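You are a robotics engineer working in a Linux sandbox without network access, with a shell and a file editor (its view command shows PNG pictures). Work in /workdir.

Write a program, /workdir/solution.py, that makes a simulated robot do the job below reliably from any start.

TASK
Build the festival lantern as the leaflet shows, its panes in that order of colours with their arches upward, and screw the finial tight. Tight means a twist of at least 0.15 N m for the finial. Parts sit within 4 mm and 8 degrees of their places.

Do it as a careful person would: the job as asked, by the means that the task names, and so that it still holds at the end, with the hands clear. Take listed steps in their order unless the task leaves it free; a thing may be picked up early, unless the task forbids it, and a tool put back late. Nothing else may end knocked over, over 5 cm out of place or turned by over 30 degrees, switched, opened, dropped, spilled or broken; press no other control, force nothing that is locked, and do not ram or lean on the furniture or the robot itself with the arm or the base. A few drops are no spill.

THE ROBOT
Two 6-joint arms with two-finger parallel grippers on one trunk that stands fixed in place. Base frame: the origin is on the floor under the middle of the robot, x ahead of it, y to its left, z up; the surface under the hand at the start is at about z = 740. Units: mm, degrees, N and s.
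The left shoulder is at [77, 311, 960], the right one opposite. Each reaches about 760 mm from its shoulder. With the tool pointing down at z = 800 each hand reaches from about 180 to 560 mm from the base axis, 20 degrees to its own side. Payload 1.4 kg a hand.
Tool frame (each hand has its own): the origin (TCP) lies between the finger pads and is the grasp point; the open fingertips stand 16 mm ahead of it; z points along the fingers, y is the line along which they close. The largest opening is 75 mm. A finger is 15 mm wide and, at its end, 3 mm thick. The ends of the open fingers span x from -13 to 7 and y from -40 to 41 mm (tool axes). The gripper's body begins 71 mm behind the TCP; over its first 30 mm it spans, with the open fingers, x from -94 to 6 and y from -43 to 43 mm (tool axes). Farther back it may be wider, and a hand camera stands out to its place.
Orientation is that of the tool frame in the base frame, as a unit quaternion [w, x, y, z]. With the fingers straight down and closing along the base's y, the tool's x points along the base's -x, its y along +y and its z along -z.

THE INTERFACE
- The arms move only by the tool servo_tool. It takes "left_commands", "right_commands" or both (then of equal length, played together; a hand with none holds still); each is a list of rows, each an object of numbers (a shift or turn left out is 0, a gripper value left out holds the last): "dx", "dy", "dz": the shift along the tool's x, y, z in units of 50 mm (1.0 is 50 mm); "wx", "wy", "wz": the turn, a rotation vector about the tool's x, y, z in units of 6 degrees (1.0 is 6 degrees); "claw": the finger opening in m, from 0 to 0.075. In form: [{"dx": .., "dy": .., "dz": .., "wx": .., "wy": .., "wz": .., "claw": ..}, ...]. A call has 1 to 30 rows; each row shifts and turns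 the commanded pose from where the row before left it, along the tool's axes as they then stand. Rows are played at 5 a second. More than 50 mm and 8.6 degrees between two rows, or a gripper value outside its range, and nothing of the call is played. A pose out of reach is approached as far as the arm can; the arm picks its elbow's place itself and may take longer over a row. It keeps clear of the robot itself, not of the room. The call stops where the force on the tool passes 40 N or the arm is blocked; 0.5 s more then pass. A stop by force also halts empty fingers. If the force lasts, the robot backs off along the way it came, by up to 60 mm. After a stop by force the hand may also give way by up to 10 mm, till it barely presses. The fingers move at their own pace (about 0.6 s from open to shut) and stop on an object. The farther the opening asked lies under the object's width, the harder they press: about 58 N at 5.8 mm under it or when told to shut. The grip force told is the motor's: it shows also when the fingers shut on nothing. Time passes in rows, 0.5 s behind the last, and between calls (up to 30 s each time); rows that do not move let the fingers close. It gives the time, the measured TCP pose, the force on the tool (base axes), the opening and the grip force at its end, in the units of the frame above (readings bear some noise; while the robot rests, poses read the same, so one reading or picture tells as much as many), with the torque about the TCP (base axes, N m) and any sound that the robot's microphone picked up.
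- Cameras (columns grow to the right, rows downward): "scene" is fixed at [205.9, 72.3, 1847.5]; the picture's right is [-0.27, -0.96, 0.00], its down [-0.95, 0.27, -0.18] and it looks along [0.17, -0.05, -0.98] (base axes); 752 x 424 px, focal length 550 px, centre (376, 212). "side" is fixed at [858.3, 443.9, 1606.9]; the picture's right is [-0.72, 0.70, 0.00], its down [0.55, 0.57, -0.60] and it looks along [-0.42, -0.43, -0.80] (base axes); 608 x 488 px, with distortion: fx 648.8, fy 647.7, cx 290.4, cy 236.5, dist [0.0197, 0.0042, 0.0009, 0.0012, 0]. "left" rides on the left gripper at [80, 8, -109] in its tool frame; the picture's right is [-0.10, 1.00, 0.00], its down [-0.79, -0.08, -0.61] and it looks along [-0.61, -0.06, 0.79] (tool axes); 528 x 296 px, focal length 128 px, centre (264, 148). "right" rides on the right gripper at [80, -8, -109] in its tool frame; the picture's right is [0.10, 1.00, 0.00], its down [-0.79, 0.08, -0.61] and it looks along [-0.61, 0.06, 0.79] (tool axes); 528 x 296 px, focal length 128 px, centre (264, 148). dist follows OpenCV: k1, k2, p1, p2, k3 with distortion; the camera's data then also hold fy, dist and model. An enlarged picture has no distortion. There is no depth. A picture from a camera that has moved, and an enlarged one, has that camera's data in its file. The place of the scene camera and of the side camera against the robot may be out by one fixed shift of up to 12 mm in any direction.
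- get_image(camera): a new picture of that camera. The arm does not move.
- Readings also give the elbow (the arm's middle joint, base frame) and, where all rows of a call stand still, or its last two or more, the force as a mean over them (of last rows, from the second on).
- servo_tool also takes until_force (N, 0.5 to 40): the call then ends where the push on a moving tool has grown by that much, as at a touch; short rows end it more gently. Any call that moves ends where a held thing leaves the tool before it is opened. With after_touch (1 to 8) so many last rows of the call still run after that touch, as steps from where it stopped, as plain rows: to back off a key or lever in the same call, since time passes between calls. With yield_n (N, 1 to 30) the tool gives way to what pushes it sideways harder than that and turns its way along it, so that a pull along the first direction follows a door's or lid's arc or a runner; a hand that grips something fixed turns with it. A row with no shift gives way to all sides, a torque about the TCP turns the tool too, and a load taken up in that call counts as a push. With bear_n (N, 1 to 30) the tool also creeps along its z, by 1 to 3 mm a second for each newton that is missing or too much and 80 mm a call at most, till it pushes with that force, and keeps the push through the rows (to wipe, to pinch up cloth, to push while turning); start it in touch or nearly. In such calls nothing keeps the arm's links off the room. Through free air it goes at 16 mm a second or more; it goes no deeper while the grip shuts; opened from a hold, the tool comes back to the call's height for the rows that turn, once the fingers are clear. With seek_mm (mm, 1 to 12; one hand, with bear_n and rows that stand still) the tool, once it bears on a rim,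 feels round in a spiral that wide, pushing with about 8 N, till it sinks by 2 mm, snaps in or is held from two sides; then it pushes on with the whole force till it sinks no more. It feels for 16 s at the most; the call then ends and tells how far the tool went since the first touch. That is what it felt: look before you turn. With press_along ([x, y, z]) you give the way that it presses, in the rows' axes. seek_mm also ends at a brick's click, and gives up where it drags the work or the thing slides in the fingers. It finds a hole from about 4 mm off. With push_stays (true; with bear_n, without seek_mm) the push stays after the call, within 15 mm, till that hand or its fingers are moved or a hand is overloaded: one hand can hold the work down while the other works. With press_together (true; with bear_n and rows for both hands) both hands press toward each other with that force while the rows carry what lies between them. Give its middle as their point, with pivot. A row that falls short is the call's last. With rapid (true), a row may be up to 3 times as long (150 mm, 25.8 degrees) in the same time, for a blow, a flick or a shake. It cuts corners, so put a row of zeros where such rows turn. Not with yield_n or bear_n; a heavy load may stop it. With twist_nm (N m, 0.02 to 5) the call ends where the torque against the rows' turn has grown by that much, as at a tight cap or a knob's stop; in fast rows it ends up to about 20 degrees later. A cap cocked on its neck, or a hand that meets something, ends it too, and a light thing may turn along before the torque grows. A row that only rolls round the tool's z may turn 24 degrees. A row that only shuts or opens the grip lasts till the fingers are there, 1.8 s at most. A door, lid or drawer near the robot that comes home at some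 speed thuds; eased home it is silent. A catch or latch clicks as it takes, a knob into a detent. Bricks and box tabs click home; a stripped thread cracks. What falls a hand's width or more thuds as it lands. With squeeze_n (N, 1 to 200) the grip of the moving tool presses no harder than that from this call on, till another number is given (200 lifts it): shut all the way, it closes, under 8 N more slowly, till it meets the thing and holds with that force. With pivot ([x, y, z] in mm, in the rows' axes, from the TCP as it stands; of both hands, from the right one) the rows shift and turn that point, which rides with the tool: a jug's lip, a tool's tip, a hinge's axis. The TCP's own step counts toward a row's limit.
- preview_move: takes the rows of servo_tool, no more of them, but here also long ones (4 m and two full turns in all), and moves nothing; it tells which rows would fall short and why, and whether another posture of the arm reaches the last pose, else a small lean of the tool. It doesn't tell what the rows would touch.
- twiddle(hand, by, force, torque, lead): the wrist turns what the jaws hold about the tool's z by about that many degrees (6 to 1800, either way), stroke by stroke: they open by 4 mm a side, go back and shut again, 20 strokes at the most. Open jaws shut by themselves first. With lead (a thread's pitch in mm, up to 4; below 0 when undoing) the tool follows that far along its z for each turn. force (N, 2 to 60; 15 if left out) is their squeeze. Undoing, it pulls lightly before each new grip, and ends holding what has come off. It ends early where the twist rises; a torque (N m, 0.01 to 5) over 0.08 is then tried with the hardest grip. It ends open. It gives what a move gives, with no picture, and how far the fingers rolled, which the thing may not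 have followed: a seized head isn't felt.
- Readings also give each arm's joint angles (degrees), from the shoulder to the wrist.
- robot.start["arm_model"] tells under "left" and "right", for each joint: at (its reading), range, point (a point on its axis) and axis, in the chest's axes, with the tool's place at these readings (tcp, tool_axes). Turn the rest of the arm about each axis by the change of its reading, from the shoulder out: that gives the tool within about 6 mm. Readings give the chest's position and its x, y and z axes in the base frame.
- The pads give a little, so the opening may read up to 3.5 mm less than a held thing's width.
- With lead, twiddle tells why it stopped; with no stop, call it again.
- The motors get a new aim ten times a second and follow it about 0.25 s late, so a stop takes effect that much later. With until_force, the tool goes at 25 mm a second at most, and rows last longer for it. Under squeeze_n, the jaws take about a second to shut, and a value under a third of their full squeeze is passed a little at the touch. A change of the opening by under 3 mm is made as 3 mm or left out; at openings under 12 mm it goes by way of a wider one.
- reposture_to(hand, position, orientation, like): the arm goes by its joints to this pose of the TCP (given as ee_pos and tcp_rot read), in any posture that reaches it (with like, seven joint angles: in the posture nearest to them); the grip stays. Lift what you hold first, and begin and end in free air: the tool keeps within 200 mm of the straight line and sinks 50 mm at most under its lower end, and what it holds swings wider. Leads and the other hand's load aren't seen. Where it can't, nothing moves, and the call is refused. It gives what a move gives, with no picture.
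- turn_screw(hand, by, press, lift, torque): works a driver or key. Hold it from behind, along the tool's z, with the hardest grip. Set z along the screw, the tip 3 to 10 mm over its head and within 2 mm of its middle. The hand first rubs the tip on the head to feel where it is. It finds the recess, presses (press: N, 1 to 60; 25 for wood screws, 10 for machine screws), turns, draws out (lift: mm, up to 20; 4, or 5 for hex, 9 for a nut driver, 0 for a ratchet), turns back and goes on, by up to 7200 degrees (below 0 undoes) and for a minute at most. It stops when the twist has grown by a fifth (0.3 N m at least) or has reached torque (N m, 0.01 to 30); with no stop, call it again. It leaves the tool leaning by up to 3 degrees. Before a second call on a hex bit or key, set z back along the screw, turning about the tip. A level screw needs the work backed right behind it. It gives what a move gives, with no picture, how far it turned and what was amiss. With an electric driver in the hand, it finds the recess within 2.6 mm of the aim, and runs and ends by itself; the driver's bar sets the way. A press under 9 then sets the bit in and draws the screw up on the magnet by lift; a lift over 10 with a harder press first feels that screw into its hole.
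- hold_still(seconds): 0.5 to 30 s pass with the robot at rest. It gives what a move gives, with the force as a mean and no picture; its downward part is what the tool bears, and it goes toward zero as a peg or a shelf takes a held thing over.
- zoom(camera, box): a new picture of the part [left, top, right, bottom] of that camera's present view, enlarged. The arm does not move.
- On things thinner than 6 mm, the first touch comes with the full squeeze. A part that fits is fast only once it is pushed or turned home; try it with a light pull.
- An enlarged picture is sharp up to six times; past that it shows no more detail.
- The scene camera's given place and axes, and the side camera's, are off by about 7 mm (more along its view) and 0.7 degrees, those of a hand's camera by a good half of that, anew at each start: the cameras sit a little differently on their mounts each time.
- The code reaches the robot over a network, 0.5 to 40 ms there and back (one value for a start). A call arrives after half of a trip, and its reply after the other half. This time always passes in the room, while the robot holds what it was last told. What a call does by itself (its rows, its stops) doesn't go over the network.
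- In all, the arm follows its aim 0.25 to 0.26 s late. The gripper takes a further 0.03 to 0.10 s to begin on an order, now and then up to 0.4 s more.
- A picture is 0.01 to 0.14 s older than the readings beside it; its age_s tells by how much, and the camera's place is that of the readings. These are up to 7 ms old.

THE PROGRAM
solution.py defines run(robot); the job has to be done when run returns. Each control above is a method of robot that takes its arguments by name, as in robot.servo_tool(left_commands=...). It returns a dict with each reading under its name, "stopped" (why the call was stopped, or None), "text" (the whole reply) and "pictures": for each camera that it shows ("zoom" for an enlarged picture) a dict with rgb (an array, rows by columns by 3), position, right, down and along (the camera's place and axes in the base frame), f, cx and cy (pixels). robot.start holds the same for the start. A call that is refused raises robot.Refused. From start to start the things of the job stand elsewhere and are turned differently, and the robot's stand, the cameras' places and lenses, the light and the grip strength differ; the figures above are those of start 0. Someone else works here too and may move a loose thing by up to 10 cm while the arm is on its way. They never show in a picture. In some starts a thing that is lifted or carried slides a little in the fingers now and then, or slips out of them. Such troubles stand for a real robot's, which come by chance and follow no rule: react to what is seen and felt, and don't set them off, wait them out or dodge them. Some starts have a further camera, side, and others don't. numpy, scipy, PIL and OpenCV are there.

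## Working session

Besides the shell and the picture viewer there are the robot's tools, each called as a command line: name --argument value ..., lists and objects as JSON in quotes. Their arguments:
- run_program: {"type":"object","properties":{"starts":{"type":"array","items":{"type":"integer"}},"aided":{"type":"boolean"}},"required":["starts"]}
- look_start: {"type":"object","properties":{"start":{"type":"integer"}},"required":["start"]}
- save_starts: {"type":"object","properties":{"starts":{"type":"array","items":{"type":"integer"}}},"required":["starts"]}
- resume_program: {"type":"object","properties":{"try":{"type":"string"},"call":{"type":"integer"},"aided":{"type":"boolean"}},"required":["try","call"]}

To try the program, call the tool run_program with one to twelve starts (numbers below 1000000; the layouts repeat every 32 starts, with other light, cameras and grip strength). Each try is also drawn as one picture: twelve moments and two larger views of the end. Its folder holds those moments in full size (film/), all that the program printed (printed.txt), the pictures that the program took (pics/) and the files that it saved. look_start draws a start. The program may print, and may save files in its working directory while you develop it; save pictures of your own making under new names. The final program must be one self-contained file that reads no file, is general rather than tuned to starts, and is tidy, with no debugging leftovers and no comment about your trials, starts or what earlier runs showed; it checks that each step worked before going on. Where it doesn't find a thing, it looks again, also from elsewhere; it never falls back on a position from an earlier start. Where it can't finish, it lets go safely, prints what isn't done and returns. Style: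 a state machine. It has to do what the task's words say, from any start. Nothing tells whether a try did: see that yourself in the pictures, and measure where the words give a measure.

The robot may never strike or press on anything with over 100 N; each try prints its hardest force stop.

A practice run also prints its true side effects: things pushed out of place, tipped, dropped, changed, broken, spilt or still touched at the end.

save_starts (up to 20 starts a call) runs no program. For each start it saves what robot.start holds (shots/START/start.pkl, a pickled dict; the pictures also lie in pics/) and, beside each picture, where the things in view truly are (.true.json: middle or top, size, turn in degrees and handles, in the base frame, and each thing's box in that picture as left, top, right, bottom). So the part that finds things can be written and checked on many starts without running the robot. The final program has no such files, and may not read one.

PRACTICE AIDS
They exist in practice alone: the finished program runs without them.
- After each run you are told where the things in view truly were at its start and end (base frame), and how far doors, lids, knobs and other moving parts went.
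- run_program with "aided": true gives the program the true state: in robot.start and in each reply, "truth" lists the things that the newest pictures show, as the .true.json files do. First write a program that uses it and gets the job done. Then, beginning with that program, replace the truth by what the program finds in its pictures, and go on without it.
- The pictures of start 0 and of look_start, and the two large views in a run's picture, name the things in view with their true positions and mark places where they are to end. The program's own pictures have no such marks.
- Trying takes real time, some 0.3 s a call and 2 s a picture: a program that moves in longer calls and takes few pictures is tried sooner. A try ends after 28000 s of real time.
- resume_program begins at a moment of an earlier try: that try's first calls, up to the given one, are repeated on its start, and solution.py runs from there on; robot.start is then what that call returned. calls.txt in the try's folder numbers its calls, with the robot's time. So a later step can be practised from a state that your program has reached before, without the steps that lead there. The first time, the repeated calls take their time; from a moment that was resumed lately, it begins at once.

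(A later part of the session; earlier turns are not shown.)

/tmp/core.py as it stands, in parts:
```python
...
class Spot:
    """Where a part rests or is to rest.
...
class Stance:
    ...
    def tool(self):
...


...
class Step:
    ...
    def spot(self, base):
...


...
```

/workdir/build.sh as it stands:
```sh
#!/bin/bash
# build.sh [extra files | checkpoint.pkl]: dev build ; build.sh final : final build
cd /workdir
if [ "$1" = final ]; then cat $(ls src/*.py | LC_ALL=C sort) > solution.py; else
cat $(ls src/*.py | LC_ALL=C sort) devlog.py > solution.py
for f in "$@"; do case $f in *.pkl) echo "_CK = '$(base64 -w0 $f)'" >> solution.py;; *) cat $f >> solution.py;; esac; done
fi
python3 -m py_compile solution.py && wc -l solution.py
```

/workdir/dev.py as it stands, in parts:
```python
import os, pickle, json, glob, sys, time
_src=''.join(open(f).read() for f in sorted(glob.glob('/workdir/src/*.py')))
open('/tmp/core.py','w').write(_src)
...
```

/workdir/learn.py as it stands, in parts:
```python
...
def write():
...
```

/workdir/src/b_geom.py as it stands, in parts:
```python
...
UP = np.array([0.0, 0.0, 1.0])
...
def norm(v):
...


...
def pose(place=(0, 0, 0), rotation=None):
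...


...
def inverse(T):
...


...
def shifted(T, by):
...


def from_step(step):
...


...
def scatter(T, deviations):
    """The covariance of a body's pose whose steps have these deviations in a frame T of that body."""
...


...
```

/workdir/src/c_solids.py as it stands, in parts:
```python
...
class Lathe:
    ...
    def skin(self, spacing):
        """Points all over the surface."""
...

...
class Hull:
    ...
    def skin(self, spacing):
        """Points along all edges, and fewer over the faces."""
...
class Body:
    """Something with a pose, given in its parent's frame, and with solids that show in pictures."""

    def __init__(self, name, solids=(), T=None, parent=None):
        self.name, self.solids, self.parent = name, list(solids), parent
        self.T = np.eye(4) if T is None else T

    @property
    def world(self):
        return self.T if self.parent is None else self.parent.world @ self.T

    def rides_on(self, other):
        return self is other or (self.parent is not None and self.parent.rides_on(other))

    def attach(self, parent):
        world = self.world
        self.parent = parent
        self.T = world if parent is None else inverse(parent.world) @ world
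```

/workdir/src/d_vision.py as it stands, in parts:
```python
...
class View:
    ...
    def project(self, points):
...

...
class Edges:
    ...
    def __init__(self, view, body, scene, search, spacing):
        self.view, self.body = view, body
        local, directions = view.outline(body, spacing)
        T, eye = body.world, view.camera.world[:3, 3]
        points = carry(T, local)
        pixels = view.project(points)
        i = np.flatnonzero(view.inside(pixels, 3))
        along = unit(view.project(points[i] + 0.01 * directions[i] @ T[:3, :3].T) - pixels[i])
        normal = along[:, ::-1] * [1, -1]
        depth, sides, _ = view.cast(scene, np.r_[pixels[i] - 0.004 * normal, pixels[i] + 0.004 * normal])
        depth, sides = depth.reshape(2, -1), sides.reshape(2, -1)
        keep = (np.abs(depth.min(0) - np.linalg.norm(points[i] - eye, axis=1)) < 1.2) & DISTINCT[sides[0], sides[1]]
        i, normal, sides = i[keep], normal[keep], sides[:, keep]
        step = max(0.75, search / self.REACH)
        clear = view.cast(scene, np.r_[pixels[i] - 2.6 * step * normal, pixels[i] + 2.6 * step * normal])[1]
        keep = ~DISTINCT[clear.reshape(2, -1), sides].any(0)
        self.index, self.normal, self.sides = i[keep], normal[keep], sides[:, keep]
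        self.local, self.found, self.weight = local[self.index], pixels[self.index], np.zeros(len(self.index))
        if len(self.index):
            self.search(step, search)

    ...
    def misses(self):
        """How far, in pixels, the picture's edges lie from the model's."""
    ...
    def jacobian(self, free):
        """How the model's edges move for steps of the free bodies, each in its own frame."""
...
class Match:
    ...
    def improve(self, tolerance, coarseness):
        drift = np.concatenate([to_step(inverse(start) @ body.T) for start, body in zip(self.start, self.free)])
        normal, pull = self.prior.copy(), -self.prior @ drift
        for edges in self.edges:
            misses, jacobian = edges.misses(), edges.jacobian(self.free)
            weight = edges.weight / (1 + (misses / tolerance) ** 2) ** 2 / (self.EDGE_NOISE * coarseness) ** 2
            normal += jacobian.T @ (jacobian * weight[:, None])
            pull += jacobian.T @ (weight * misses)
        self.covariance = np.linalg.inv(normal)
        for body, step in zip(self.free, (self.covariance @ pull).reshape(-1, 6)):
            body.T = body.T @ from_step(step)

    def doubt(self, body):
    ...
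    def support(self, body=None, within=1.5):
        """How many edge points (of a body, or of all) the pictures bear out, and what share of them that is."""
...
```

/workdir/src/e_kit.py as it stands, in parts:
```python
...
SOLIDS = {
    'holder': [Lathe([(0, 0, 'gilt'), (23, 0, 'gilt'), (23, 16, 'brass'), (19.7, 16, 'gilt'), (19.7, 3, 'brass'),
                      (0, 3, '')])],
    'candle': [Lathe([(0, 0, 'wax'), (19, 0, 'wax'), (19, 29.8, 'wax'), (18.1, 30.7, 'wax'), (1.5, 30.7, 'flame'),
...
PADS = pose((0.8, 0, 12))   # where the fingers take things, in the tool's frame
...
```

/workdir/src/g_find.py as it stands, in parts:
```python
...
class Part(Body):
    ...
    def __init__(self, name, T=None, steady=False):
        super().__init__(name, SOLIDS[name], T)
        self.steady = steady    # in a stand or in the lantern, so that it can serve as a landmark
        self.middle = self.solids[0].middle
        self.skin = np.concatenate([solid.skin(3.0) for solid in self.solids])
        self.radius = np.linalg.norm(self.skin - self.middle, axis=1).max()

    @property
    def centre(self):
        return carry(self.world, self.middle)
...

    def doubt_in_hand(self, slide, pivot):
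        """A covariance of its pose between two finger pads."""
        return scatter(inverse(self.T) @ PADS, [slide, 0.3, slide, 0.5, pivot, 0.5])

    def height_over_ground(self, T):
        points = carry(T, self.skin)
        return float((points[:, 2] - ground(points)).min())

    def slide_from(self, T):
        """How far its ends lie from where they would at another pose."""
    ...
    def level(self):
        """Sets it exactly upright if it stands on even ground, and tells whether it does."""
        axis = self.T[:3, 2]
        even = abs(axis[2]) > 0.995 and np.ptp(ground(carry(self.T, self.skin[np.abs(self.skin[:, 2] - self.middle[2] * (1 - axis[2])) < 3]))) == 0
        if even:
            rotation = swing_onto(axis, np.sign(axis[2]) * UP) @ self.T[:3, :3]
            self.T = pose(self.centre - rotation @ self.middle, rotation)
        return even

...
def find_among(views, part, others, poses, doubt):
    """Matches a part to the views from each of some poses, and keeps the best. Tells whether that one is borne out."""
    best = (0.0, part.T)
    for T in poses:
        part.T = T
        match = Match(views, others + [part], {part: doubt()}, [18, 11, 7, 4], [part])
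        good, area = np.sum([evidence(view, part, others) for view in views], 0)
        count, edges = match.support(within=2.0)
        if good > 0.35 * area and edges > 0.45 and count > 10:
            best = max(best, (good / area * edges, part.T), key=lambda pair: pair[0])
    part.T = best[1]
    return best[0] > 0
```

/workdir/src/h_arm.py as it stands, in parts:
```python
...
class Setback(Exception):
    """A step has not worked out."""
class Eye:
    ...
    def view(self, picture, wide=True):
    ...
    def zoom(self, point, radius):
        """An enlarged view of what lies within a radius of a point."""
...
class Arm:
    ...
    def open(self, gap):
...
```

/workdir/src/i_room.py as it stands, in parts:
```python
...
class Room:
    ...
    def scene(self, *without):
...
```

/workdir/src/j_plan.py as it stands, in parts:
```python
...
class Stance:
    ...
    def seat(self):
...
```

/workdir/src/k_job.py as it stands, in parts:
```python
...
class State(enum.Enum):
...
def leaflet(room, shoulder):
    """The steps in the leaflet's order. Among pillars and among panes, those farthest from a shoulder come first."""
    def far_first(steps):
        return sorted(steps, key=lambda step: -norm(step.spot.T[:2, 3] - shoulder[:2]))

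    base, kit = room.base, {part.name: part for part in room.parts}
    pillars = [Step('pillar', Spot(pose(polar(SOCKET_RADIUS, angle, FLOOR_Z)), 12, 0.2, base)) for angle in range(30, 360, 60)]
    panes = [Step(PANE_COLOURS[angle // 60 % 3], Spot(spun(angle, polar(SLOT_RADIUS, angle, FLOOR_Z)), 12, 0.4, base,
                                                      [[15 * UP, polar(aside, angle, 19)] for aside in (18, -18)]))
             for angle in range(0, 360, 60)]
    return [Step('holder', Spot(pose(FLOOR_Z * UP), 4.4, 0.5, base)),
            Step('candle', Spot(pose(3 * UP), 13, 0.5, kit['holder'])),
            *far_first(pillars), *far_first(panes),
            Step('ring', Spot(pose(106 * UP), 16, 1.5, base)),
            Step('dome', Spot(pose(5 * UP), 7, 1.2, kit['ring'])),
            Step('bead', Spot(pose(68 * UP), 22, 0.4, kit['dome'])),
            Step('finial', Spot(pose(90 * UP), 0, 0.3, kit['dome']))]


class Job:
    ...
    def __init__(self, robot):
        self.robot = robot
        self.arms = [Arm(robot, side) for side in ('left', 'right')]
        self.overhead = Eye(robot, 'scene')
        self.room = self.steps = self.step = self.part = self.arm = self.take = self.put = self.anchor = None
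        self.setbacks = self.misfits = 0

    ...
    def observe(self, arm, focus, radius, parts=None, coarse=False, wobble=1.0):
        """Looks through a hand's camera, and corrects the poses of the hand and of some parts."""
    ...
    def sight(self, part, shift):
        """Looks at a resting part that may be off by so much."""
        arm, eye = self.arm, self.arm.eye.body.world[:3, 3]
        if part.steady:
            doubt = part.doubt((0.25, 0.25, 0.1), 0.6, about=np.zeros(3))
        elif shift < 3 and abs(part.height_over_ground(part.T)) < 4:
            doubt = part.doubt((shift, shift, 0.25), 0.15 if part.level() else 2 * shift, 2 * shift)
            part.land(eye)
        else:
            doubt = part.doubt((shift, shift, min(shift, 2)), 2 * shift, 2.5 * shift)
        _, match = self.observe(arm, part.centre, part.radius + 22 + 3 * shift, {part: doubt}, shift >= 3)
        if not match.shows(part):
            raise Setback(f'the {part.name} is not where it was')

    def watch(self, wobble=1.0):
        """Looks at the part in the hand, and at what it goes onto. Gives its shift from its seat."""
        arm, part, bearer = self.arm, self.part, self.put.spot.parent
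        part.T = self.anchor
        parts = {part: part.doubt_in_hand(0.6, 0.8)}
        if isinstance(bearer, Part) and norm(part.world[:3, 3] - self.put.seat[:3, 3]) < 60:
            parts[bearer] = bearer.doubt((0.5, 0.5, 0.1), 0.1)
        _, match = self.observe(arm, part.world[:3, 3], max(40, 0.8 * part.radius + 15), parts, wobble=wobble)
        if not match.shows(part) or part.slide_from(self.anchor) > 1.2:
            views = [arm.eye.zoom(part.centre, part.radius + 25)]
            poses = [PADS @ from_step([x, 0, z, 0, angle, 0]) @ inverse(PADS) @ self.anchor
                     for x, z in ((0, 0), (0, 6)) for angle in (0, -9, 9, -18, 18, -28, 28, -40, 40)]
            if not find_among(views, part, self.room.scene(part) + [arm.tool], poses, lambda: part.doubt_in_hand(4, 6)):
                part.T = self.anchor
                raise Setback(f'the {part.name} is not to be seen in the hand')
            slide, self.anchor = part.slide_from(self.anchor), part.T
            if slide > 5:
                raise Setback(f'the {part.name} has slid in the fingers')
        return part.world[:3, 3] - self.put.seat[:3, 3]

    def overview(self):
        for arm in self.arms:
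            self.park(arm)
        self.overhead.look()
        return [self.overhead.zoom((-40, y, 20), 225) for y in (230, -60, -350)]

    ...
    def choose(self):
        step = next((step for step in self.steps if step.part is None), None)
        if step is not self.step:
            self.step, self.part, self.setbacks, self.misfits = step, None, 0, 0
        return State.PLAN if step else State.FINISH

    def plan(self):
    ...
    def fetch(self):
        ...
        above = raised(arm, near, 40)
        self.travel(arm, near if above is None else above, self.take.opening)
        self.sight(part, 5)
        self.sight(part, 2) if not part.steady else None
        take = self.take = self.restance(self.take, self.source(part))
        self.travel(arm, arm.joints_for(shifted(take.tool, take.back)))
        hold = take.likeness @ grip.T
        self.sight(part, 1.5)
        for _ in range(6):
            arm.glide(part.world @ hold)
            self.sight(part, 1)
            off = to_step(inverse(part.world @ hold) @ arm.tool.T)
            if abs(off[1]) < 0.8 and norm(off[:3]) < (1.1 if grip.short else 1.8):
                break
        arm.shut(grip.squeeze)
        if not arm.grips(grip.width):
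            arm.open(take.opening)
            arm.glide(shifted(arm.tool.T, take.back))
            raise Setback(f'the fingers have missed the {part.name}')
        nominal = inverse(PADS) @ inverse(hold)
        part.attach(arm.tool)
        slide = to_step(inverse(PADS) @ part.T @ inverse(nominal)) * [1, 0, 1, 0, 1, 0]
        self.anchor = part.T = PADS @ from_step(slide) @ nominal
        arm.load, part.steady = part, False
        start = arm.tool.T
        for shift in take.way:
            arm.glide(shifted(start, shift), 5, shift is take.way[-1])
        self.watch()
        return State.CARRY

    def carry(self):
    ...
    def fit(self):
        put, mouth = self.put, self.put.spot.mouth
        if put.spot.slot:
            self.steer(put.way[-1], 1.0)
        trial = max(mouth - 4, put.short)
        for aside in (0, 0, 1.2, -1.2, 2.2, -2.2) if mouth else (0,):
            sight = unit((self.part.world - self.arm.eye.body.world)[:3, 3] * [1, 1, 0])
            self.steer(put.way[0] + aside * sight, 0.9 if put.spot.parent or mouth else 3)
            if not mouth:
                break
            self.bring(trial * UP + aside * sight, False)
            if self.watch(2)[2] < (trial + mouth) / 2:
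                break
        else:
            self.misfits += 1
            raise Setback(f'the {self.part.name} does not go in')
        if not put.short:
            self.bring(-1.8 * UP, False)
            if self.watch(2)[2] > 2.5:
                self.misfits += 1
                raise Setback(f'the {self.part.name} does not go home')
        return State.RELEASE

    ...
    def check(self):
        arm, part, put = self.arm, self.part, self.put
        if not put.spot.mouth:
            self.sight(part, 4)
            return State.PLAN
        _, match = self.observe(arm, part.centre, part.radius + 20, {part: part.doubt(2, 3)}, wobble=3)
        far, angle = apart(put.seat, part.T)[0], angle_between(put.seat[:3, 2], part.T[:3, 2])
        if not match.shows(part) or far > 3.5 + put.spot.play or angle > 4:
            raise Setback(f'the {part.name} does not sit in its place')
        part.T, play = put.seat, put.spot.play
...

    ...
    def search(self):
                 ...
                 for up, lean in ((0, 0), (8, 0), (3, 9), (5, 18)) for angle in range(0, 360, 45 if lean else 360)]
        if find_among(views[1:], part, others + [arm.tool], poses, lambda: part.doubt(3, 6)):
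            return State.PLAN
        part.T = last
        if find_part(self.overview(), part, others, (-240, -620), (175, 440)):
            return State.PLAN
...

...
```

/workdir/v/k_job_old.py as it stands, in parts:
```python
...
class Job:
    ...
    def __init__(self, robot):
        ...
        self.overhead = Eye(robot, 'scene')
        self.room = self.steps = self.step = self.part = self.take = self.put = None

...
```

run_program --starts '[0,1,6,7,9]' --aided true

```text
start 0: the program ran to its end; ended at 322 s after 391 calls; force stops 0; side effects: lantern candle is still touched; picture: runs/018_start0/film.png
truly, at the start (base frame, mm): lantern pillar middle [365.0, 115.0, 802.0], turned -90.0 degrees; lantern pane middle [365.0, 242.0, 792.0], turned -90.0 degrees; lantern pillar middle [440.0, 115.0, 802.0], turned -90.0 degrees; lantern pane middle [440.0, 322.0, 792.0], turned -90.0 degrees; lantern pillar middle [515.0, 115.0, 802.0], turned -90.0 degrees; lantern pane middle [440.0, 242.0, 792.0], turned -90.0 degrees; lantern pillar middle [365.0, 170.0, 802.0], turned -90.0 degrees; lantern pane middle [515.0, 322.0, 792.0], turned -90.0 degrees; lantern pillar middle [440.0, 170.0, 802.0], turned -90.0 degrees; lantern pane middle [515.0, 242.0, 792.0], turned -90.0 degrees; lantern pillar middle [515.0, 170.0, 802.0], turned -90.0 degrees; lantern pane middle [365.0, 322.0, 792.0], turned -90.0 degrees; candle holder middle [579.0, 41.0, 757.0], turned 87.0 degrees; battery candle middle [244.0, -191.0, 766.0], turned -164.0 degrees; roof ring middle [480.0, -230.0, 755.0], turned -90.0 degrees; lantern dome middle [413.0, -434.0, 794.0], turned 62.0 degrees
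truly, at the end (base frame, mm): lantern pillar middle [365.0, 115.0, 802.0], turned -90.0 degrees; lantern pane middle [365.0, 242.0, 792.0], turned -90.0 degrees; lantern pillar middle [440.0, 115.0, 802.0], turned -90.0 degrees; lantern pane middle [440.0, 322.0, 792.0], turned -90.0 degrees; lantern pillar middle [515.0, 115.0, 802.0], turned -90.0 degrees; lantern pane middle [440.0, 242.0, 792.0], turned -90.0 degrees; lantern pillar middle [365.0, 170.0, 802.0], turned -90.0 degrees; lantern pane middle [515.0, 322.0, 792.0], turned -90.0 degrees; lantern pillar middle [440.0, 170.0, 802.0], turned -90.0 degrees; lantern pane middle [515.0, 242.0, 792.0], turned -90.0 degrees; lantern pillar middle [515.0, 170.0, 802.0], turned -90.0 degrees; lantern pane middle [365.0, 322.0, 792.0], turned -90.0 degrees; candle holder middle [466.0, -30.0, 773.0], turned 50.0 degrees; battery candle middle [465.0, -31.0, 799.0], turned -162.0 degrees; roof ring middle [480.0, -230.0, 755.0], turned -90.0 degrees; lantern dome middle [413.0, -434.0, 794.0], turned 61.0 degrees
Not done: candle, pillar, pillar, pillar, pillar, pillar, pillar, pink, green, blue, blue, green, pink, ring, dome, bead, finial

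start 1: the program ran to its end; ended at 195 s after 252 calls; force stops 0; side effects: lantern holder is still touched; picture: runs/018_start1/film.png
truly, at the start (base frame, mm): lantern pillar middle [365.0, 165.0, 802.0], turned -90.0 degrees; lantern pane middle [365.0, 292.0, 792.0], turned -90.0 degrees; lantern pillar middle [440.0, 165.0, 802.0], turned -90.0 degrees; lantern pane middle [440.0, 372.0, 792.0], turned -90.0 degrees; lantern pillar middle [515.0, 165.0, 802.0], turned -90.0 degrees; lantern pane middle [440.0, 292.0, 792.0], turned -90.0 degrees; lantern pillar middle [365.0, 220.0, 802.0], turned -90.0 degrees; lantern pane middle [515.0, 372.0, 792.0], turned -90.0 degrees; lantern pillar middle [440.0, 220.0, 802.0], turned -90.0 degrees; lantern pane middle [515.0, 292.0, 792.0], turned -90.0 degrees; lantern pillar middle [515.0, 220.0, 802.0], turned -90.0 degrees; lantern pane middle [365.0, 372.0, 792.0], turned -90.0 degrees; candle holder middle [267.0, -12.0, 757.0], turned 91.0 degrees; battery candle middle [245.0, -304.0, 770.0], turned -90.0 degrees; roof ring middle [519.0, -204.0, 755.0], turned 5.0 degrees; lantern dome middle [474.0, -363.0, 794.0], turned -86.0 degrees
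truly, at the end (base frame, mm): lantern pillar middle [365.0, 165.0, 802.0], turned -90.0 degrees; lantern pane middle [365.0, 292.0, 792.0], turned -90.0 degrees; lantern pillar middle [440.0, 165.0, 802.0], turned -90.0 degrees; lantern pane middle [440.0, 372.0, 792.0], turned -90.0 degrees; lantern pillar middle [515.0, 165.0, 802.0], turned -90.0 degrees; lantern pane middle [440.0, 292.0, 792.0], turned -90.0 degrees; lantern pillar middle [365.0, 220.0, 802.0], turned -90.0 degrees; lantern pane middle [515.0, 372.0, 792.0], turned -90.0 degrees; lantern pillar middle [440.0, 220.0, 802.0], turned -90.0 degrees; lantern pane middle [515.0, 292.0, 792.0], turned -90.0 degrees; lantern pillar middle [515.0, 220.0, 802.0], turned -90.0 degrees; lantern pane middle [365.0, 372.0, 792.0], turned -90.0 degrees; candle holder middle [463.0, 27.0, 802.0], turned -175.0 degrees; battery candle middle [245.0, -304.0, 770.0], turned -90.0 degrees; roof ring middle [519.0, -204.0, 755.0], turned 5.0 degrees; lantern dome middle [474.0, -363.0, 794.0], turned -86.0 degrees
Not done: holder, candle, pillar, pillar, pillar, pillar, pillar, pillar, pink, green, blue, blue, green, pink, ring, dome, bead, finial

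start 6: the program ran to its end; ended at 340 s after 428 calls; force stops 0; side effects: lantern candle is still touched; picture: runs/018_start6/film.png
truly, at the start (base frame, mm): lantern pillar middle [415.0, 165.0, 802.0], turned -90.0 degrees; lantern pane middle [415.0, 292.0, 792.0], turned -90.0 degrees; lantern pillar middle [490.0, 165.0, 802.0], turned -90.0 degrees; lantern pane middle [490.0, 372.0, 792.0], turned -90.0 degrees; lantern pillar middle [565.0, 165.0, 802.0], turned -90.0 degrees; lantern pane middle [490.0, 292.0, 792.0], turned -90.0 degrees; lantern pillar middle [415.0, 220.0, 802.0], turned -90.0 degrees; lantern pane middle [565.0, 372.0, 792.0], turned -90.0 degrees; lantern pillar middle [490.0, 220.0, 802.0], turned -90.0 degrees; lantern pane middle [565.0, 292.0, 792.0], turned -90.0 degrees; lantern pillar middle [565.0, 220.0, 802.0], turned -90.0 degrees; lantern pane middle [415.0, 372.0, 792.0], turned -90.0 degrees; candle holder middle [305.0, 78.0, 754.0], turned -59.0 degrees; battery candle middle [376.0, -472.0, 766.0], turned -148.0 degrees; roof ring middle [556.0, -171.0, 755.0], turned 170.0 degrees; lantern dome middle [593.0, -416.0, 791.0], turned -159.0 degrees
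truly, at the end (base frame, mm): lantern pillar middle [415.0, 165.0, 802.0], turned -90.0 degrees; lantern pane middle [415.0, 292.0, 792.0], turned -90.0 degrees; lantern pillar middle [490.0, 165.0, 802.0], turned -90.0 degrees; lantern pane middle [490.0, 372.0, 792.0], turned -90.0 degrees; lantern pillar middle [565.0, 165.0, 802.0], turned -90.0 degrees; lantern pane middle [490.0, 292.0, 792.0], turned -90.0 degrees; lantern pillar middle [415.0, 220.0, 802.0], turned -90.0 degrees; lantern pane middle [565.0, 372.0, 792.0], turned -90.0 degrees; lantern pillar middle [490.0, 220.0, 802.0], turned -90.0 degrees; lantern pane middle [565.0, 292.0, 792.0], turned -90.0 degrees; lantern pillar middle [565.0, 220.0, 802.0], turned -90.0 degrees; lantern pane middle [415.0, 372.0, 792.0], turned -90.0 degrees; candle holder middle [515.0, 20.0, 773.0], turned -95.0 degrees; battery candle middle [516.0, 20.0, 799.0], turned -49.0 degrees; roof ring middle [556.0, -171.0, 755.0], turned 169.0 degrees; lantern dome middle [593.0, -416.0, 791.0], turned -159.0 degrees
Not done: candle, pillar, pillar, pillar, pillar, pillar, pillar, green, pink, blue, blue, pink, green, ring, dome, bead, finial

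start 7: the program ran to its end; ended at 309 s after 383 calls; force stops 0; side effects: lantern candle is still touched; picture: runs/018_start7/film.png
truly, at the start (base frame, mm): lantern pillar middle [415.0, 65.0, 802.0], turned -90.0 degrees; lantern pane middle [415.0, 192.0, 792.0], turned -90.0 degrees; lantern pillar middle [490.0, 65.0, 802.0], turned -90.0 degrees; lantern pane middle [490.0, 272.0, 792.0], turned -90.0 degrees; lantern pillar middle [565.0, 65.0, 802.0], turned -90.0 degrees; lantern pane middle [490.0, 192.0, 792.0], turned -90.0 degrees; lantern pillar middle [415.0, 120.0, 802.0], turned -90.0 degrees; lantern pane middle [565.0, 272.0, 792.0], turned -90.0 degrees; lantern pillar middle [490.0, 120.0, 802.0], turned -90.0 degrees; lantern pane middle [565.0, 192.0, 792.0], turned -90.0 degrees; lantern pillar middle [565.0, 120.0, 802.0], turned -90.0 degrees; lantern pane middle [415.0, 272.0, 792.0], turned -90.0 degrees; candle holder middle [504.0, -482.0, 757.0], turned 40.0 degrees; battery candle middle [325.0, -13.0, 775.0], turned -143.0 degrees; roof ring middle [514.0, -318.0, 755.0], turned 90.0 degrees; lantern dome middle [633.0, -473.0, 794.0], turned 87.0 degrees
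truly, at the end (base frame, mm): lantern pillar middle [415.0, 65.0, 802.0], turned -90.0 degrees; lantern pane middle [415.0, 192.0, 792.0], turned -90.0 degrees; lantern pillar middle [490.0, 65.0, 802.0], turned -90.0 degrees; lantern pane middle [490.0, 272.0, 792.0], turned -90.0 degrees; lantern pillar middle [565.0, 65.0, 802.0], turned -90.0 degrees; lantern pane middle [490.0, 192.0, 792.0], turned -90.0 degrees; lantern pillar middle [415.0, 120.0, 802.0], turned -90.0 degrees; lantern pane middle [565.0, 272.0, 792.0], turned -90.0 degrees; lantern pillar middle [490.0, 120.0, 802.0], turned -90.0 degrees; lantern pane middle [565.0, 192.0, 792.0], turned -90.0 degrees; lantern pillar middle [565.0, 120.0, 802.0], turned -90.0 degrees; lantern pane middle [415.0, 272.0, 792.0], turned -90.0 degrees; candle holder middle [515.0, -79.0, 773.0], turned 84.0 degrees; battery candle middle [515.0, -78.0, 799.0], turned -169.0 degrees; roof ring middle [514.0, -318.0, 755.0], turned 90.0 degrees; lantern dome middle [633.0, -473.0, 794.0], turned 87.0 degrees
Not done: candle, pillar, pillar, pillar, pillar, pillar, pillar, pink, green, blue, blue, green, pink, ring, dome, bead, finial

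start 9: the program ran to its end; ended at 304 s after 363 calls; force stops 0; side effects: lantern candle is still touched; picture: runs/018_start9/film.png
truly, at the start (base frame, mm): lantern pillar middle [315.0, 115.0, 802.0], turned -90.0 degrees; lantern pane middle [315.0, 242.0, 792.0], turned -90.0 degrees; lantern pillar middle [390.0, 115.0, 802.0], turned -90.0 degrees; lantern pane middle [390.0, 322.0, 792.0], turned -90.0 degrees; lantern pillar middle [465.0, 115.0, 802.0], turned -90.0 degrees; lantern pane middle [390.0, 242.0, 792.0], turned -90.0 degrees; lantern pillar middle [315.0, 170.0, 802.0], turned -90.0 degrees; lantern pane middle [465.0, 322.0, 792.0], turned -90.0 degrees; lantern pillar middle [390.0, 170.0, 802.0], turned -90.0 degrees; lantern pane middle [465.0, 242.0, 792.0], turned -90.0 degrees; lantern pillar middle [465.0, 170.0, 802.0], turned -90.0 degrees; lantern pane middle [315.0, 322.0, 792.0], turned -90.0 degrees; candle holder middle [241.0, -38.0, 757.0], turned 87.0 degrees; battery candle middle [200.0, -336.0, 771.0], turned 48.0 degrees; roof ring middle [357.0, -230.0, 755.0], turned 98.0 degrees; lantern dome middle [422.0, -401.0, 794.0], turned 175.0 degrees
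truly, at the end (base frame, mm): lantern pillar middle [315.0, 115.0, 802.0], turned -90.0 degrees; lantern pane middle [315.0, 242.0, 792.0], turned -90.0 degrees; lantern pillar middle [390.0, 115.0, 802.0], turned -90.0 degrees; lantern pane middle [390.0, 322.0, 792.0], turned -90.0 degrees; lantern pillar middle [465.0, 115.0, 802.0], turned -90.0 degrees; lantern pane middle [390.0, 242.0, 792.0], turned -90.0 degrees; lantern pillar middle [315.0, 170.0, 802.0], turned -90.0 degrees; lantern pane middle [465.0, 322.0, 792.0], turned -90.0 degrees; lantern pillar middle [390.0, 170.0, 802.0], turned -90.0 degrees; lantern pane middle [465.0, 242.0, 792.0], turned -90.0 degrees; lantern pillar middle [465.0, 170.0, 802.0], turned -90.0 degrees; lantern pane middle [315.0, 322.0, 792.0], turned -90.0 degrees; candle holder middle [415.0, -30.0, 773.0], turned 43.0 degrees; battery candle middle [414.0, -30.0, 799.0], turned -39.0 degrees; roof ring middle [357.0, -230.0, 755.0], turned 98.0 degrees; lantern dome middle [422.0, -401.0, 794.0], turned 175.0 degrees
Not done: candle, pillar, pillar, pillar, pillar, pillar, pillar, pink, green, blue, blue, green, pink, ring, dome, bead, finial
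```

```bash
cd /workdir && python3 st.py 018 '' 420; grep -n -B14 -m1 SETBACK runs/018_start0/log.txt | cut -c1-200;  grep -n -B8 -m1 SETBACK runs/018_start1/log.txt | cut -c1-200
```

```text
018_start0 [ 391  321.5] hol <90 fit candle does not go home> <104 fit candle does not go home> <170 fit candle does not go home> <184 fit candle does not go home> <233 fit candle does not go home> <247 fit candle does not go home> <299 fit candle does not go home> <316 fit candle does not go home> <377 fit candle does not go home> <391 fit candle does not go home> GIVEUP
018_start1 [ 252  194.9] <56 check holder does not sit in its place> <78 fetch holder has slid in fingers> <103 check holder does not sit in its place> <131 fetch holder has slid in fingers> <152 check holder does not sit in its place> <174 fetch holder has slid in fingers> <195 check holder does not sit in its place> <214 fetch holder has slid in fingers> <233 check holder does not sit in its place> <252 fetch holder has slid in fingers> GI
018_start6 [ 428  339.7] hol <118 fit candle does not go home> <138 fit candle does not go home> <198 fit candle does not go home> <212 fit candle does not go home> <267 fit candle does not go home> <287 fit candle does not go home> <339 fit candle does not go home> <353 fit candle does not go home> <411 fit candle does not go home> <428 fit candle does not go home> GIVEUP
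018_start7 [ 383  309.2] hol <110 fit candle does not go home> <124 fit candle does not go home> <168 fit candle does not go home> <191 fit candle does not go home> <241 fit candle does not go home> <264 fit candle does not go home> <308 fit candle does not go home> <322 fit candle does not go home> <369 fit candle does not go home> <383 fit candle does not go home> GIVEUP
018_start9 [ 363  304.0] hol <94 fit candle does not go home> <108 fit candle does not go home> <151 fit candle does not go home> <165 fit candle does not go home> <217 fit candle does not go home> <231 fit candle does not go home> <280 fit candle does not go home> <300 fit candle does not go home> <349 fit candle does not go home> <363 fit candle does not go home> GIVEUP
90-[  81   75.3]       candle [ 1.29  1.22 30.23] ax[-0.24  0.21] | est-true [1.18 0.31 1.23] tilt 0 moved [-0.38  0.3   0.07 -0.76 -0.02  0.04] sup 94/0.85
91-[  81   75.3]       holder [ 0.06  1.16 15.79] ax[0.02 0.03] | est-true [ 0.05  1.18 -0.21] tilt 0 moved [ 0.01  0.06 -0.03 -0.01  0.01  0.  ] sup 57/0.94
92-[  82   76.9]    play l n3 claw None  tcp [-1.27  2.79 66.45] err [-1.21  0.18 -1.28] 0.19 F [ 0.8 -0.9  0. ] M [-0.01  0.01 -0.01] gap 36.7
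93-[  84   76.9]  obs25 l tcp [-0.99  3.65 65.91] d [ 0.56  0.84  0.31 -0.08  0.09 -0.04] sup 1096/0.90 0.4s
94-[  84   76.9]       candle [ 0.57  1.76 35.14] ax[ 0.34 -0.15] | est-true [0.73 0.69 1.14] tilt 0 moved [-0.42  0.27  0.14 -0.16  0.08  0.05] sup 123/0.86
95-[  84   76.9]       holder [ 0.04  1.27 15.76] ax[0.03 0.03] | est-true [ 0.02  1.29 -0.24] tilt 0 moved [ 0.01  0.06 -0.03 -0.    0.    0.  ] sup 26/0.95
96-[  85   78.3]    play l n3 claw None  tcp [-1.24  3.12 59.31] err [-1.1   0.45  1.  ] 0.14 F [0.3 0.3 0.8] M [0.01 0.   0.  ] gap 36.7
97-[  87   78.3]  obs26 l tcp [-1.35  2.84 60.05] d [-0.45 -0.29 -0.6   0.08 -0.1   0.05] sup 1144/0.90 0.4s
98-[  87   78.3]       candle [ 0.28  0.87 29.17] ax[0.02 0.14] | est-true [1.3  0.93 1.17] tilt 0 moved [-0.42  0.22  0.02 -0.49  0.06  0.04] sup 85/0.82
99-[  87   78.3]       holder [ 0.06  1.2  15.73] ax[0.04 0.03] | est-true [ 0.04  1.22 -0.27] tilt 0 moved [ 0.04  0.02 -0.03 -0.    0.01  0.  ] sup 65/0.94
100-[  88   80.2]    play l n5 claw None  tcp [-1.1   2.78 53.88] err [-0.95  0.1   6.3 ] 0.36 F [-1.5  1.7 11.6] M [0.1  0.15 0.03] gap 36.7
101-[  90   80.2]  obs27 l tcp [-1.    2.37 55.47] d [-1.09 -0.25 -1.21  0.03 -0.22 -0.08] sup 1177/0.88 0.4s
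102-[  90   80.2]       candle [ 0.93  0.22 24.59] ax[-0.54  0.42] | est-true [0.69 0.42 0.58] tilt 0 moved [-0.39  0.17 -0.01 -0.54 -0.03  0.04] sup 80/0.85
103-[  90   80.2]       holder [ 0.15  1.1  15.7 ] ax[0.04 0.03] | est-true [ 0.13  1.12 -0.3 ] tilt 0 moved [ 0.06  0.01 -0.04  0.01  0.    0.  ] sup 68/0.94
104:[  90   80.2] SETBACK fit the candle does not go home
47-[  51   51.5]  obs14 l tcp [-3.13  0.08 40.62] d [-0.35 -0.36 -0.32  0.01 -0.1   0.1 ] sup 1158/0.85 0.4s
48-[  51   51.5]       holder [ 0.66 -0.54 15.31] ax[-0.12 -0.24] | est-true [ 2.63 -1.59 -2.69] tilt 6 moved [-0.25  0.93 -1.06  1.    0.27  0.  ] sup 35/0.51
49-[  52   51.5] STATE release holder
50-[  53   53.6]    play l n3 claw 64.0  tcp [-3.83  1.19 39.62] err [-0.8  -0.91  1.02] 0.18 F [0.1 0.3 0.3] M [0.01 0.   0.01] gap 63.6
51-[  54   55.1]    play l n5 claw None  tcp [-7.31  4.75 70.44] err [-0.21 -0.31 -2.1 ] 0.16 F [ 0.4  0.4 -0.5] M [-0.02 -0.02  0.03] gap 63.6
52-[  54   55.1] STATE check holder
53-[  56   55.1]  obs15 l tcp [-7.76  5.02 69.34] d [ 0.87  0.01  0.87 -0.03  0.25  0.11] sup 1302/0.88 0.4s
54-[  56   55.1]       holder [-1.16  1.13 17.32] ax[ 4.23 -1.6 ] | est-true [ 1.41 -0.11 -0.7 ] tilt 6 moved [-0.31  1.68  1.31  4.28  1.5   0.01] sup 61/0.88
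55:[  56   55.1] SETBACK check the holder does not sit in its place
```

```bash
cd /workdir && sed -n '20,48p;66,90p' runs/018_start1/log.txt | grep -v " obs" | cut -c1-190; python3 tile.py v/a.png 1 1 runs/018_start1/o011.jpg runs/018_start1/o014.jpg runs/018_start1/o015.jpg runs/018_start0/o027.jpg
```

```text
[  24   32.2]       holder [-198.8   -31.96    0.08] ax[-0.68 -0.87] | est-true [-0.92 -0.09  0.08] tilt 0 moved [ 0.12  0.05 -0.06  1.24 -0.7   4.7 ] sup 109/0.97
[  25   34.5]    play l n5 claw None  tcp [-200.74  -24.66   53.22] err [-1.13 -1.63 -0.82] 0.23 F [ 0.3 -0.1  0.8] M [ 0.    0.05 -0.01] gap 64.0
[  27   34.5]       holder [-198.32  -31.71    0.19] ax[-0.26 -1.02] | est-true [-0.38  0.15  0.19] tilt 0 moved [ 0.5  -0.03 -0.16  0.17  0.42  4.49] sup 120/0.98
[  28   36.3]    play l n5 claw None  tcp [-198.86  -27.59   24.07] err [-0.92 -0.07  0.79] 0.38 F [ 0.6 -0.4  0.9] M [ 0.02 -0.01 -0.03] gap 64.0
[  30   36.3]       holder [-198.35  -32.1     0.23] ax[ 0.22 -0.69] | est-true [-0.34 -0.2   0.23] tilt 0 moved [-0.05 -0.66 -0.17 -0.27  0.51  0.01] sup 118/0.90
[  31   37.4]    play l n2 claw None  tcp [-198.69  -28.97   22.62] err [-0.44  0.05 -0.07] 0.29 F [-0.7  1.1  0.5] M [0.01 0.   0.  ] gap 64.0
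[  33   37.4]       holder [-198.32  -32.22    0.16] ax[ 0.25 -0.66] | est-true [-0.31 -0.31  0.16] tilt 0 moved [ 0.02 -0.2  -0.13 -0.02  0.03 -0.  ] sup 118/0.90
[  34   40.2]    play l n6 claw 0 {'squeeze_n': 30.0} tcp [-197.99  -29.34   22.78] err [ 0.36 -0.55 -0.17] 0.14 F [ 0.8 -1.5  2. ] M [ 0.01  0.03 -0.05] gap 44.8
[  35   41.2]    play l n2 claw None  tcp [-197.37  -29.12   25.99] err [-0.44  0.4  -1.42] 0.21 F [-0.5 -1.9 -0.1] M [ 0.03 -0.01  0.02] gap 44.8
[  36   42.7]    play l n5 claw None  tcp [-197.77  -29.77   43.42] err [-0.73 -0.26 -1.  ] 0.25 F [0.4 0.1 1. ] M [-0.04 -0.01  0.02] gap 44.8
[  38   42.7]       holder [-195.46  -32.15   19.78] ax[-0.5  -0.14] | est-true [-0.56 -1.17 -0.22] tilt 0 moved [ 1.91 -0.23 -0.65 -0.38 -0.41 -0.03] sup 117/0.91
[  39   42.7] STATE carry holder
[  40   46.6]    play l n13 claw None  tcp [-2.39  2.52 65.63] err [-0.07 -0.59  1.68] 0.53 F [ 0.5  0.2 -0.1] M [0.02 0.02 0.02] gap 44.8
[  42   46.6]       holder [ 4.82  3.85 41.44] ax[ 0.89 -0.12] | est-true [ 2.93 -1.18 -1.56] tilt 1 moved [0.32 0.24 0.11 0.76 0.39 0.02] sup 94/0.88
[  42   46.6] STATE fit holder
[  43   48.7]    play l n6 claw None  tcp [-4.58  1.15 47.07] err [-0.57 -1.02  0.82] 0.55 F [ 0.7  0.3 -0.4] M [-0.01 -0.02 -0.01] gap 44.8
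[  45   48.7]       holder [-0.08  0.49 22.79] ax[-0.01  0.01] | est-true [ 1.9  -1.53 -2.21] tilt 1 moved [0.36 0.27 0.15 0.34 0.25 0.02] sup 82/0.78
[  46   50.2]    play l n3 claw None  tcp [-4.01  0.7  41.75] err [-0.39 -1.48  2.16] 0.50 F [ 1.2 -1.   1.4] M [ 0.03 -0.01 -0.01] gap 44.8
[  48   50.2]       holder [-0.08  0.07 16.95] ax[ 0.15 -0.21] | est-true [ 1.93 -1.98 -3.05] tilt 4 moved [-0.06  0.65 -0.68  0.94  0.25  0.01] sup 39/0.59
[  49   51.5]    play l n2 claw None  tcp [-3.14  0.51 40.2 ] err [-0.1  -2.02  2.01] 0.25 F [ 0.3 -0.2  5.4] M [ 0.   -0.05 -0.01] gap 44.8
[  51   51.5]       holder [ 0.66 -0.54 15.31] ax[-0.12 -0.24] | est-true [ 2.63 -1.59 -2.69] tilt 6 moved [-0.25  0.93 -1.06  1.    0.27  0.  ] sup 35/0.51
[  61   59.7]       holder [-1.73  1.45 18.16] ax[ 5.97 -2.55] | est-true [1.09 0.08 0.11] tilt 6 moved [ 0.02 -0.07 -0.02  1.13 -0.25 -0.04] sup 47/1.00
[  63   59.7]       holder [-2.23  1.87 18.56] ax[ 5.46 -1.96] | est-true [0.52 0.58 0.52] tilt 6 moved [ 0.02  0.25 -0.07 -0.77  0.1   0.01] sup 54/1.00
[  64   62.0]    play l n5 claw None  tcp [-10.     7.72  71.9 ] err [-0.79 -1.02  0.31] 0.11 F [-0.3  0.1 -0.1] M [-0.01  0.04  0.01] gap 63.6
[  66   62.0]       holder [-1.89  1.65 18.25] ax[ 4.97 -1.91] | est-true [0.79 0.36 0.21] tilt 6 moved [ 0.04 -0.14 -0.07 -0.4  -0.28  0.01] sup 54/0.86
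[  67   64.0]    play l n6 claw None  tcp [-4.4   4.37 40.33] err [-0.87 -0.58  0.3 ] 0.40 F [-0.1  0.9  1.1] M [-0.01 -0.01  0.  ] gap 63.6
[  69   64.0]       holder [ 0.53  0.07 15.92] ax[ 0.02 -0.02] | est-true [ 2.52 -0.95 -2.08] tilt 6 moved [-0.11  1.28 -0.08  0.02 -0.   -0.  ] sup 39/0.67
[  70   65.9]    play l n5 claw None  tcp [-3.75  2.33 37.5 ] err [-1.15 -1.01 -1.95] 0.39 F [ 1.6 -0.2  0.4] M [ 0.   -0.02 -0.03] gap 63.6
[  72   65.9]       holder [-0.19  0.28 15.93] ax[0.03 0.  ] | est-true [ 1.8  -0.73 -2.07] tilt 6 moved [-0.3   0.55 -0.07  0.02  0.02  0.  ] sup 49/0.72
[  73   69.0]    play l n6 claw 0 {'squeeze_n': 30.0} tcp [-2.42  2.37 38.31] err [-0.25 -1.42 -1.15] 0.32 F [0.  1.  1.2] M [ 0.02 -0.02 -0.04] gap 44.8
[  74   70.1]    play l n3 claw None  tcp [-1.82  2.04 45.59] err [-0.75 -1.48 -2.29] 0.37 F [ 0.6 -0.6 -0.5] M [ 0.01 -0.02  0.  ] gap 44.8
[  75   71.6]    play l n5 claw None  tcp [-1.48  2.73 63.07] err [-0.36 -0.84 -1.79] 0.36 F [ 0.7  0.5 -1.5] M [-0.02  0.01  0.  ] gap 44.8
[  77   71.6]       holder [-0.22 -0.16 40.1 ] ax[ 0.83 -0.58] | est-true [-0.11 -2.26 -2.9 ] tilt 6 moved [ 0.11 -0.12 -0.14  0.86  0.06 -0.01] sup 47/0.37
[  78   71.6] SETBACK fetch the holder has slid in the fingers
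[  78   71.6] PRINT Setback: the holder has slid in the fingers
[  78   71.6] STATE recover holder
[  78   71.6] STATE recover holder
[  79   73.9]    play l n5 claw None  tcp [-2.96  2.57 47.27] err [-0.46 -0.34  0.81] 0.29 F [-0.1  0.  -0.1] M [0.01 0.04 0.01] gap 44.8
[  80   75.4]    play l n5 claw None  tcp [-2.16  1.58 63.55] err [ 0.08 -0.67 -2.17] 0.34 F [-0.1 -0.5 -0.6] M [0.05 0.02 0.01] gap 44.8
[  80   75.4] STATE plan holder
[  80   75.4] STATE carry holder
```

View /workdir/v/a.png

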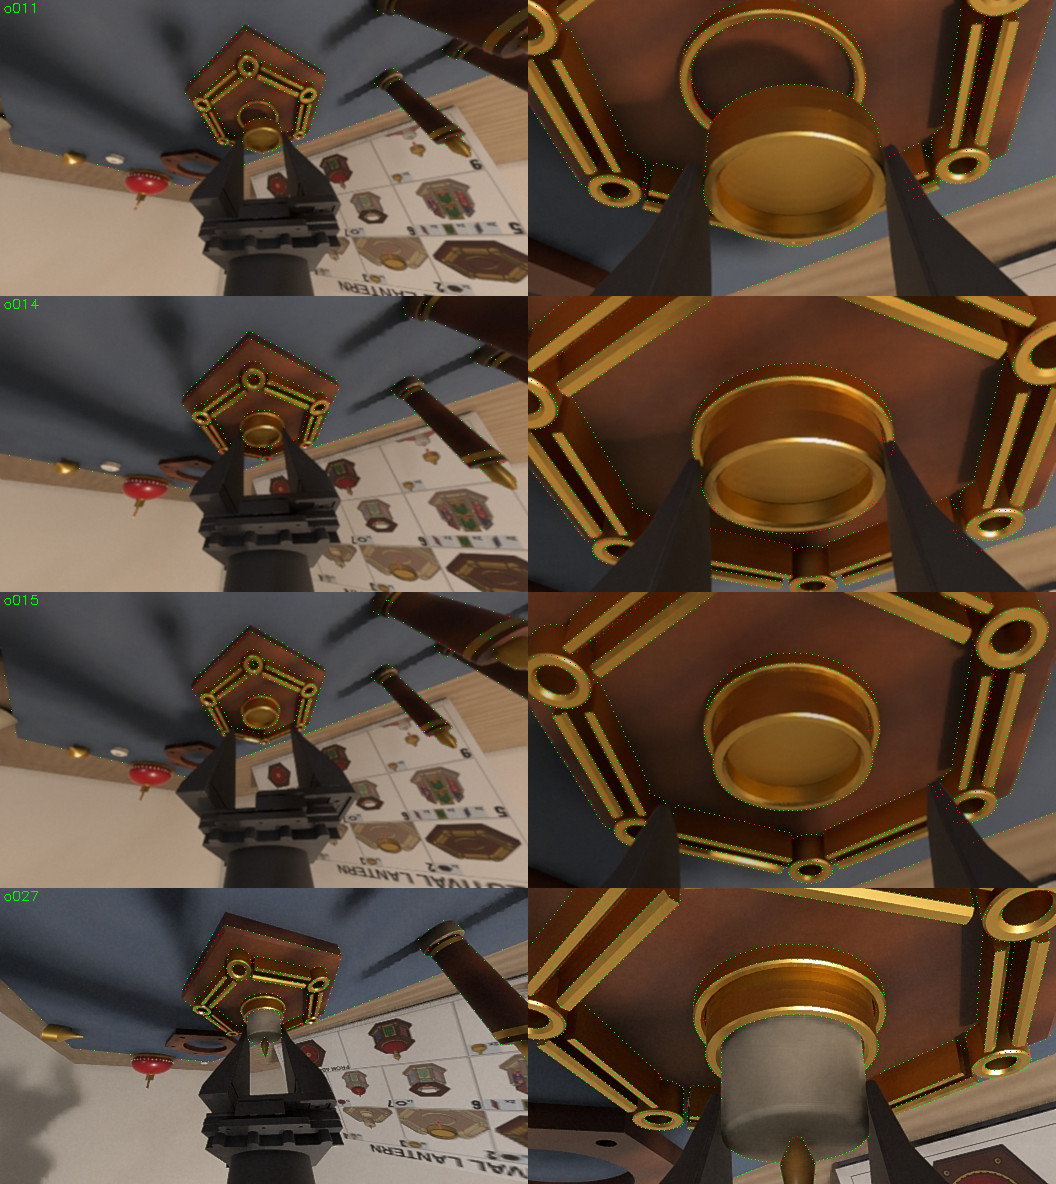

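```bash
cd /workdir && cat > ed.py <<'EOF'
def sub(f,a,b,n=1):
    f='/workdir/'+f if '/' in f or f=='devlog.py' else '/workdir/src/'+f
    s=open(f).read(); assert a in s,(f,a); open(f,'w').write(s.replace(a,b,n))
def cut(f,a,b,new):
    f='/workdir/'+f if '/' in f or f=='devlog.py' else '/workdir/src/'+f
    s=open(f).read(); i=s.index(a); j=s.index(b,i) if b else len(s); open(f,'w').write(s[:i]+new+s[j:])
EOF
python3 - <<'EOF'
from ed import *
sub('e_kit.py',"(19.7, 3, 'brass'),\n                      (0, 3, '')","(19.7, 8, 'brass'),\n                      (0, 8, '')")
sub('k_job.py',"Spot(pose(3 * UP), 13, 0.5","Spot(pose(8 * UP), 8, 0.5")
# swell nuisance
sub('c_solids.py','''in its parent's frame, and with solids that show in pictures."""
''','''in its parent's frame, and with solids that show in pictures."""

    blur = 0.0      # by what share its size in a picture may differ from the model's
''')
sub('d_vision.py',"""        self.local, self.found, self.weight = local[self.index], pixels[self.index], np.zeros(len(self.index))
""","""        self.local, self.found, self.weight = local[self.index], pixels[self.index], np.zeros(len(self.index))
        self.swelling = body.blur * ((self.found - view.project(carry(T, body.solids[0].middle))) * self.normal).sum(1)
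""")
sub('d_vision.py',"""            misses, jacobian = edges.misses(), edges.jacobian(self.free)
            weight = edges.weight / (1 + (misses / tolerance) ** 2) ** 2 / (self.EDGE_NOISE * coarseness) ** 2
            normal += jacobian.T @ (jacobian * weight[:, None])
            pull += jacobian.T @ (weight * misses)
""","""            misses, jacobian = edges.misses(), edges.jacobian(self.free)
            weight = edges.weight / (1 + (misses / tolerance) ** 2) ** 2 / (self.EDGE_NOISE * coarseness) ** 2
            terms = np.c_[jacobian, misses]
            sums, size = terms.T @ (terms * weight[:, None]), (weight * edges.swelling) @ terms
            sums -= np.outer(size, size) / (1 + weight @ edges.swelling ** 2)   # a wrong size tells nothing
            normal += sums[:-1, :-1]
            pull += sums[:-1, -1]
""")
sub('g_find.py',"""        self.steady = steady    # in a stand or in the lantern, so that it can serve as a landmark
""","""        self.steady = steady    # in a stand or in the lantern, so that it can serve as a landmark
        self.perched = False    # caught on something over the ground
""")
sub('g_find.py',"""        self.radius = np.linalg.norm(self.skin - self.middle, axis=1).max()
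""","""        self.radius = np.linalg.norm(self.skin - self.middle, axis=1).max()
        self.half_width = self.skin[:, 1].max()
        self.blur = 0.35 / self.half_width
""")
cut('g_find.py',"    def doubt_in_hand","    def height_over_ground",'''    def doubt_in_hand(self, slide):
        """A covariance of its pose between two finger pads, where it can slide up or down and pivot."""
        play = 0.2 * slide
        return self.doubt((0, 0, slide), 0) + scatter(inverse(self.T) @ PADS, [play, 0.2, play, 0.3, 1.6 * slide, 0.3])

''')
sub('g_find.py',"abs(axis[2]) > 0.995","abs(axis[2]) > 0.998")
cut('k_job.py',"    def watch(self","    def overview",'''    def watch(self, wobble=1.0):
        """Looks at the part in the hand, and at what it goes onto. Gives its shift from its seat."""
        arm, part, bearer, before = self.arm, self.part, self.put.spot.parent, self.part.T
        parts = {part: part.doubt_in_hand(1.2)}
        if isinstance(bearer, Part) and norm(part.world[:3, 3] - self.put.seat[:3, 3]) < 60:
            parts[bearer] = bearer.doubt((0.5, 0.5, 0.1), 0.1)
        _, match = self.observe(arm, part.world[:3, 3], max(40, 0.8 * part.radius + 15), parts, wobble=wobble)
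        if match.support(part)[1] < 0.6 or part.slide_from(before) > 2:
            views, seen = [arm.eye.zoom(part.centre, part.radius + 25)], part.T
            poses = [PADS @ from_step([0, 0, 0, 0, angle, 0]) @ inverse(PADS) @ shifted(before, -down * arm.tool.T[2, :3])
                     for down in (0, 6) for angle in (0, -9, 9, -18, 18, -28, 28, -40, 40)]
            if not find_among(views, part, self.room.scene(part) + [arm.tool], [seen] + poses, lambda: part.doubt_in_hand(3)):
                raise Setback(f'the {part.name} is not to be seen in the hand')
            if part.slide_from(before) > 7:
                raise Setback(f'the {part.name} has slid in the fingers')
        return part.world[:3, 3] - self.put.seat[:3, 3]

    def lift(self):
        """How high the highest point of the held part's foot is over its seat."""
        height = self.watch(2)[2]
        return height + self.part.half_width * norm(self.part.world[:2, 2])

''')
sub('k_job.py',"self.take = self.put = self.anchor = None","self.take = self.put = None")
sub('k_job.py',"self.anchor = part.T = PADS","part.T = PADS")
sub('k_job.py',"arm.load, part.steady = part, False","arm.load, part.steady, part.perched = part, False, False")
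sub('k_job.py',"elif shift < 3 and abs(part.height_over_ground(part.T)) < 4:","elif not part.perched and abs(part.height_over_ground(part.T)) < 4:")
sub('k_job.py',"0.15 if part.level() else 2 * shift, 2 * shift)","0.15 if shift < 3 and part.level() else 2 * shift, 2.5 * shift)")
sub('k_job.py',"doubt = part.doubt((shift, shift, min(shift, 2)), 2 * shift, 2.5 * shift)","doubt = part.doubt((shift, shift, min(shift, 2) / 2), 2 * shift, 2.5 * shift)")
sub('k_job.py',"if self.watch(2)[2] < (trial + mouth) / 2:","if self.lift() < (trial + mouth) / 2 + 0.4:")
sub('k_job.py',"if self.watch(2)[2] > 2.5:","if self.lift() > 2.8:")
sub('k_job.py',"""        for aside in (0, 0, 1.2, -1.2, 2.2, -2.2) if mouth else (0,):
""","""        for _ in range(6):
            aside = next(self.asides) if mouth else 0
""")
sub('k_job.py',"            self.step, self.part, self.setbacks, self.misfits = step, None, 0, 0\n","            self.step, self.part, self.setbacks, self.misfits = step, None, 0, 0\n            self.asides = itertools.cycle((0, 0, 1.2, -1.2, 2.2, -2.2))\n")
sub('k_job.py',"""lambda: part.doubt(3, 6)):
            return State.PLAN
        part.T = last
""","""lambda: part.doubt((3, 3, 1.5), 6)):
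            part.perched = True
            return State.PLAN
        part.T, part.perched = last, False
""")
sub('k_job.py',"{part: part.doubt(2, 3)}, wobble=3)","{part: part.doubt((1, 1, 2), 4)}, wobble=3)")
sub('g_find.py',"""    best = (0.0, part.T)
    for T in poses:""","""    best = (0.0, poses[0])
    for T in poses:""")
sub('g_find.py',"""            best = max(best, (good / area * edges, part.T), key=lambda pair: pair[0])
""","""            best = max(best, (good / area * edges * (1.15 if T is poses[0] else 1), part.T), key=lambda pair: pair[0])
""")
EOF
python3 --version; ./build.sh
```

```text
Python 3.13.15
1939 solution.py
```

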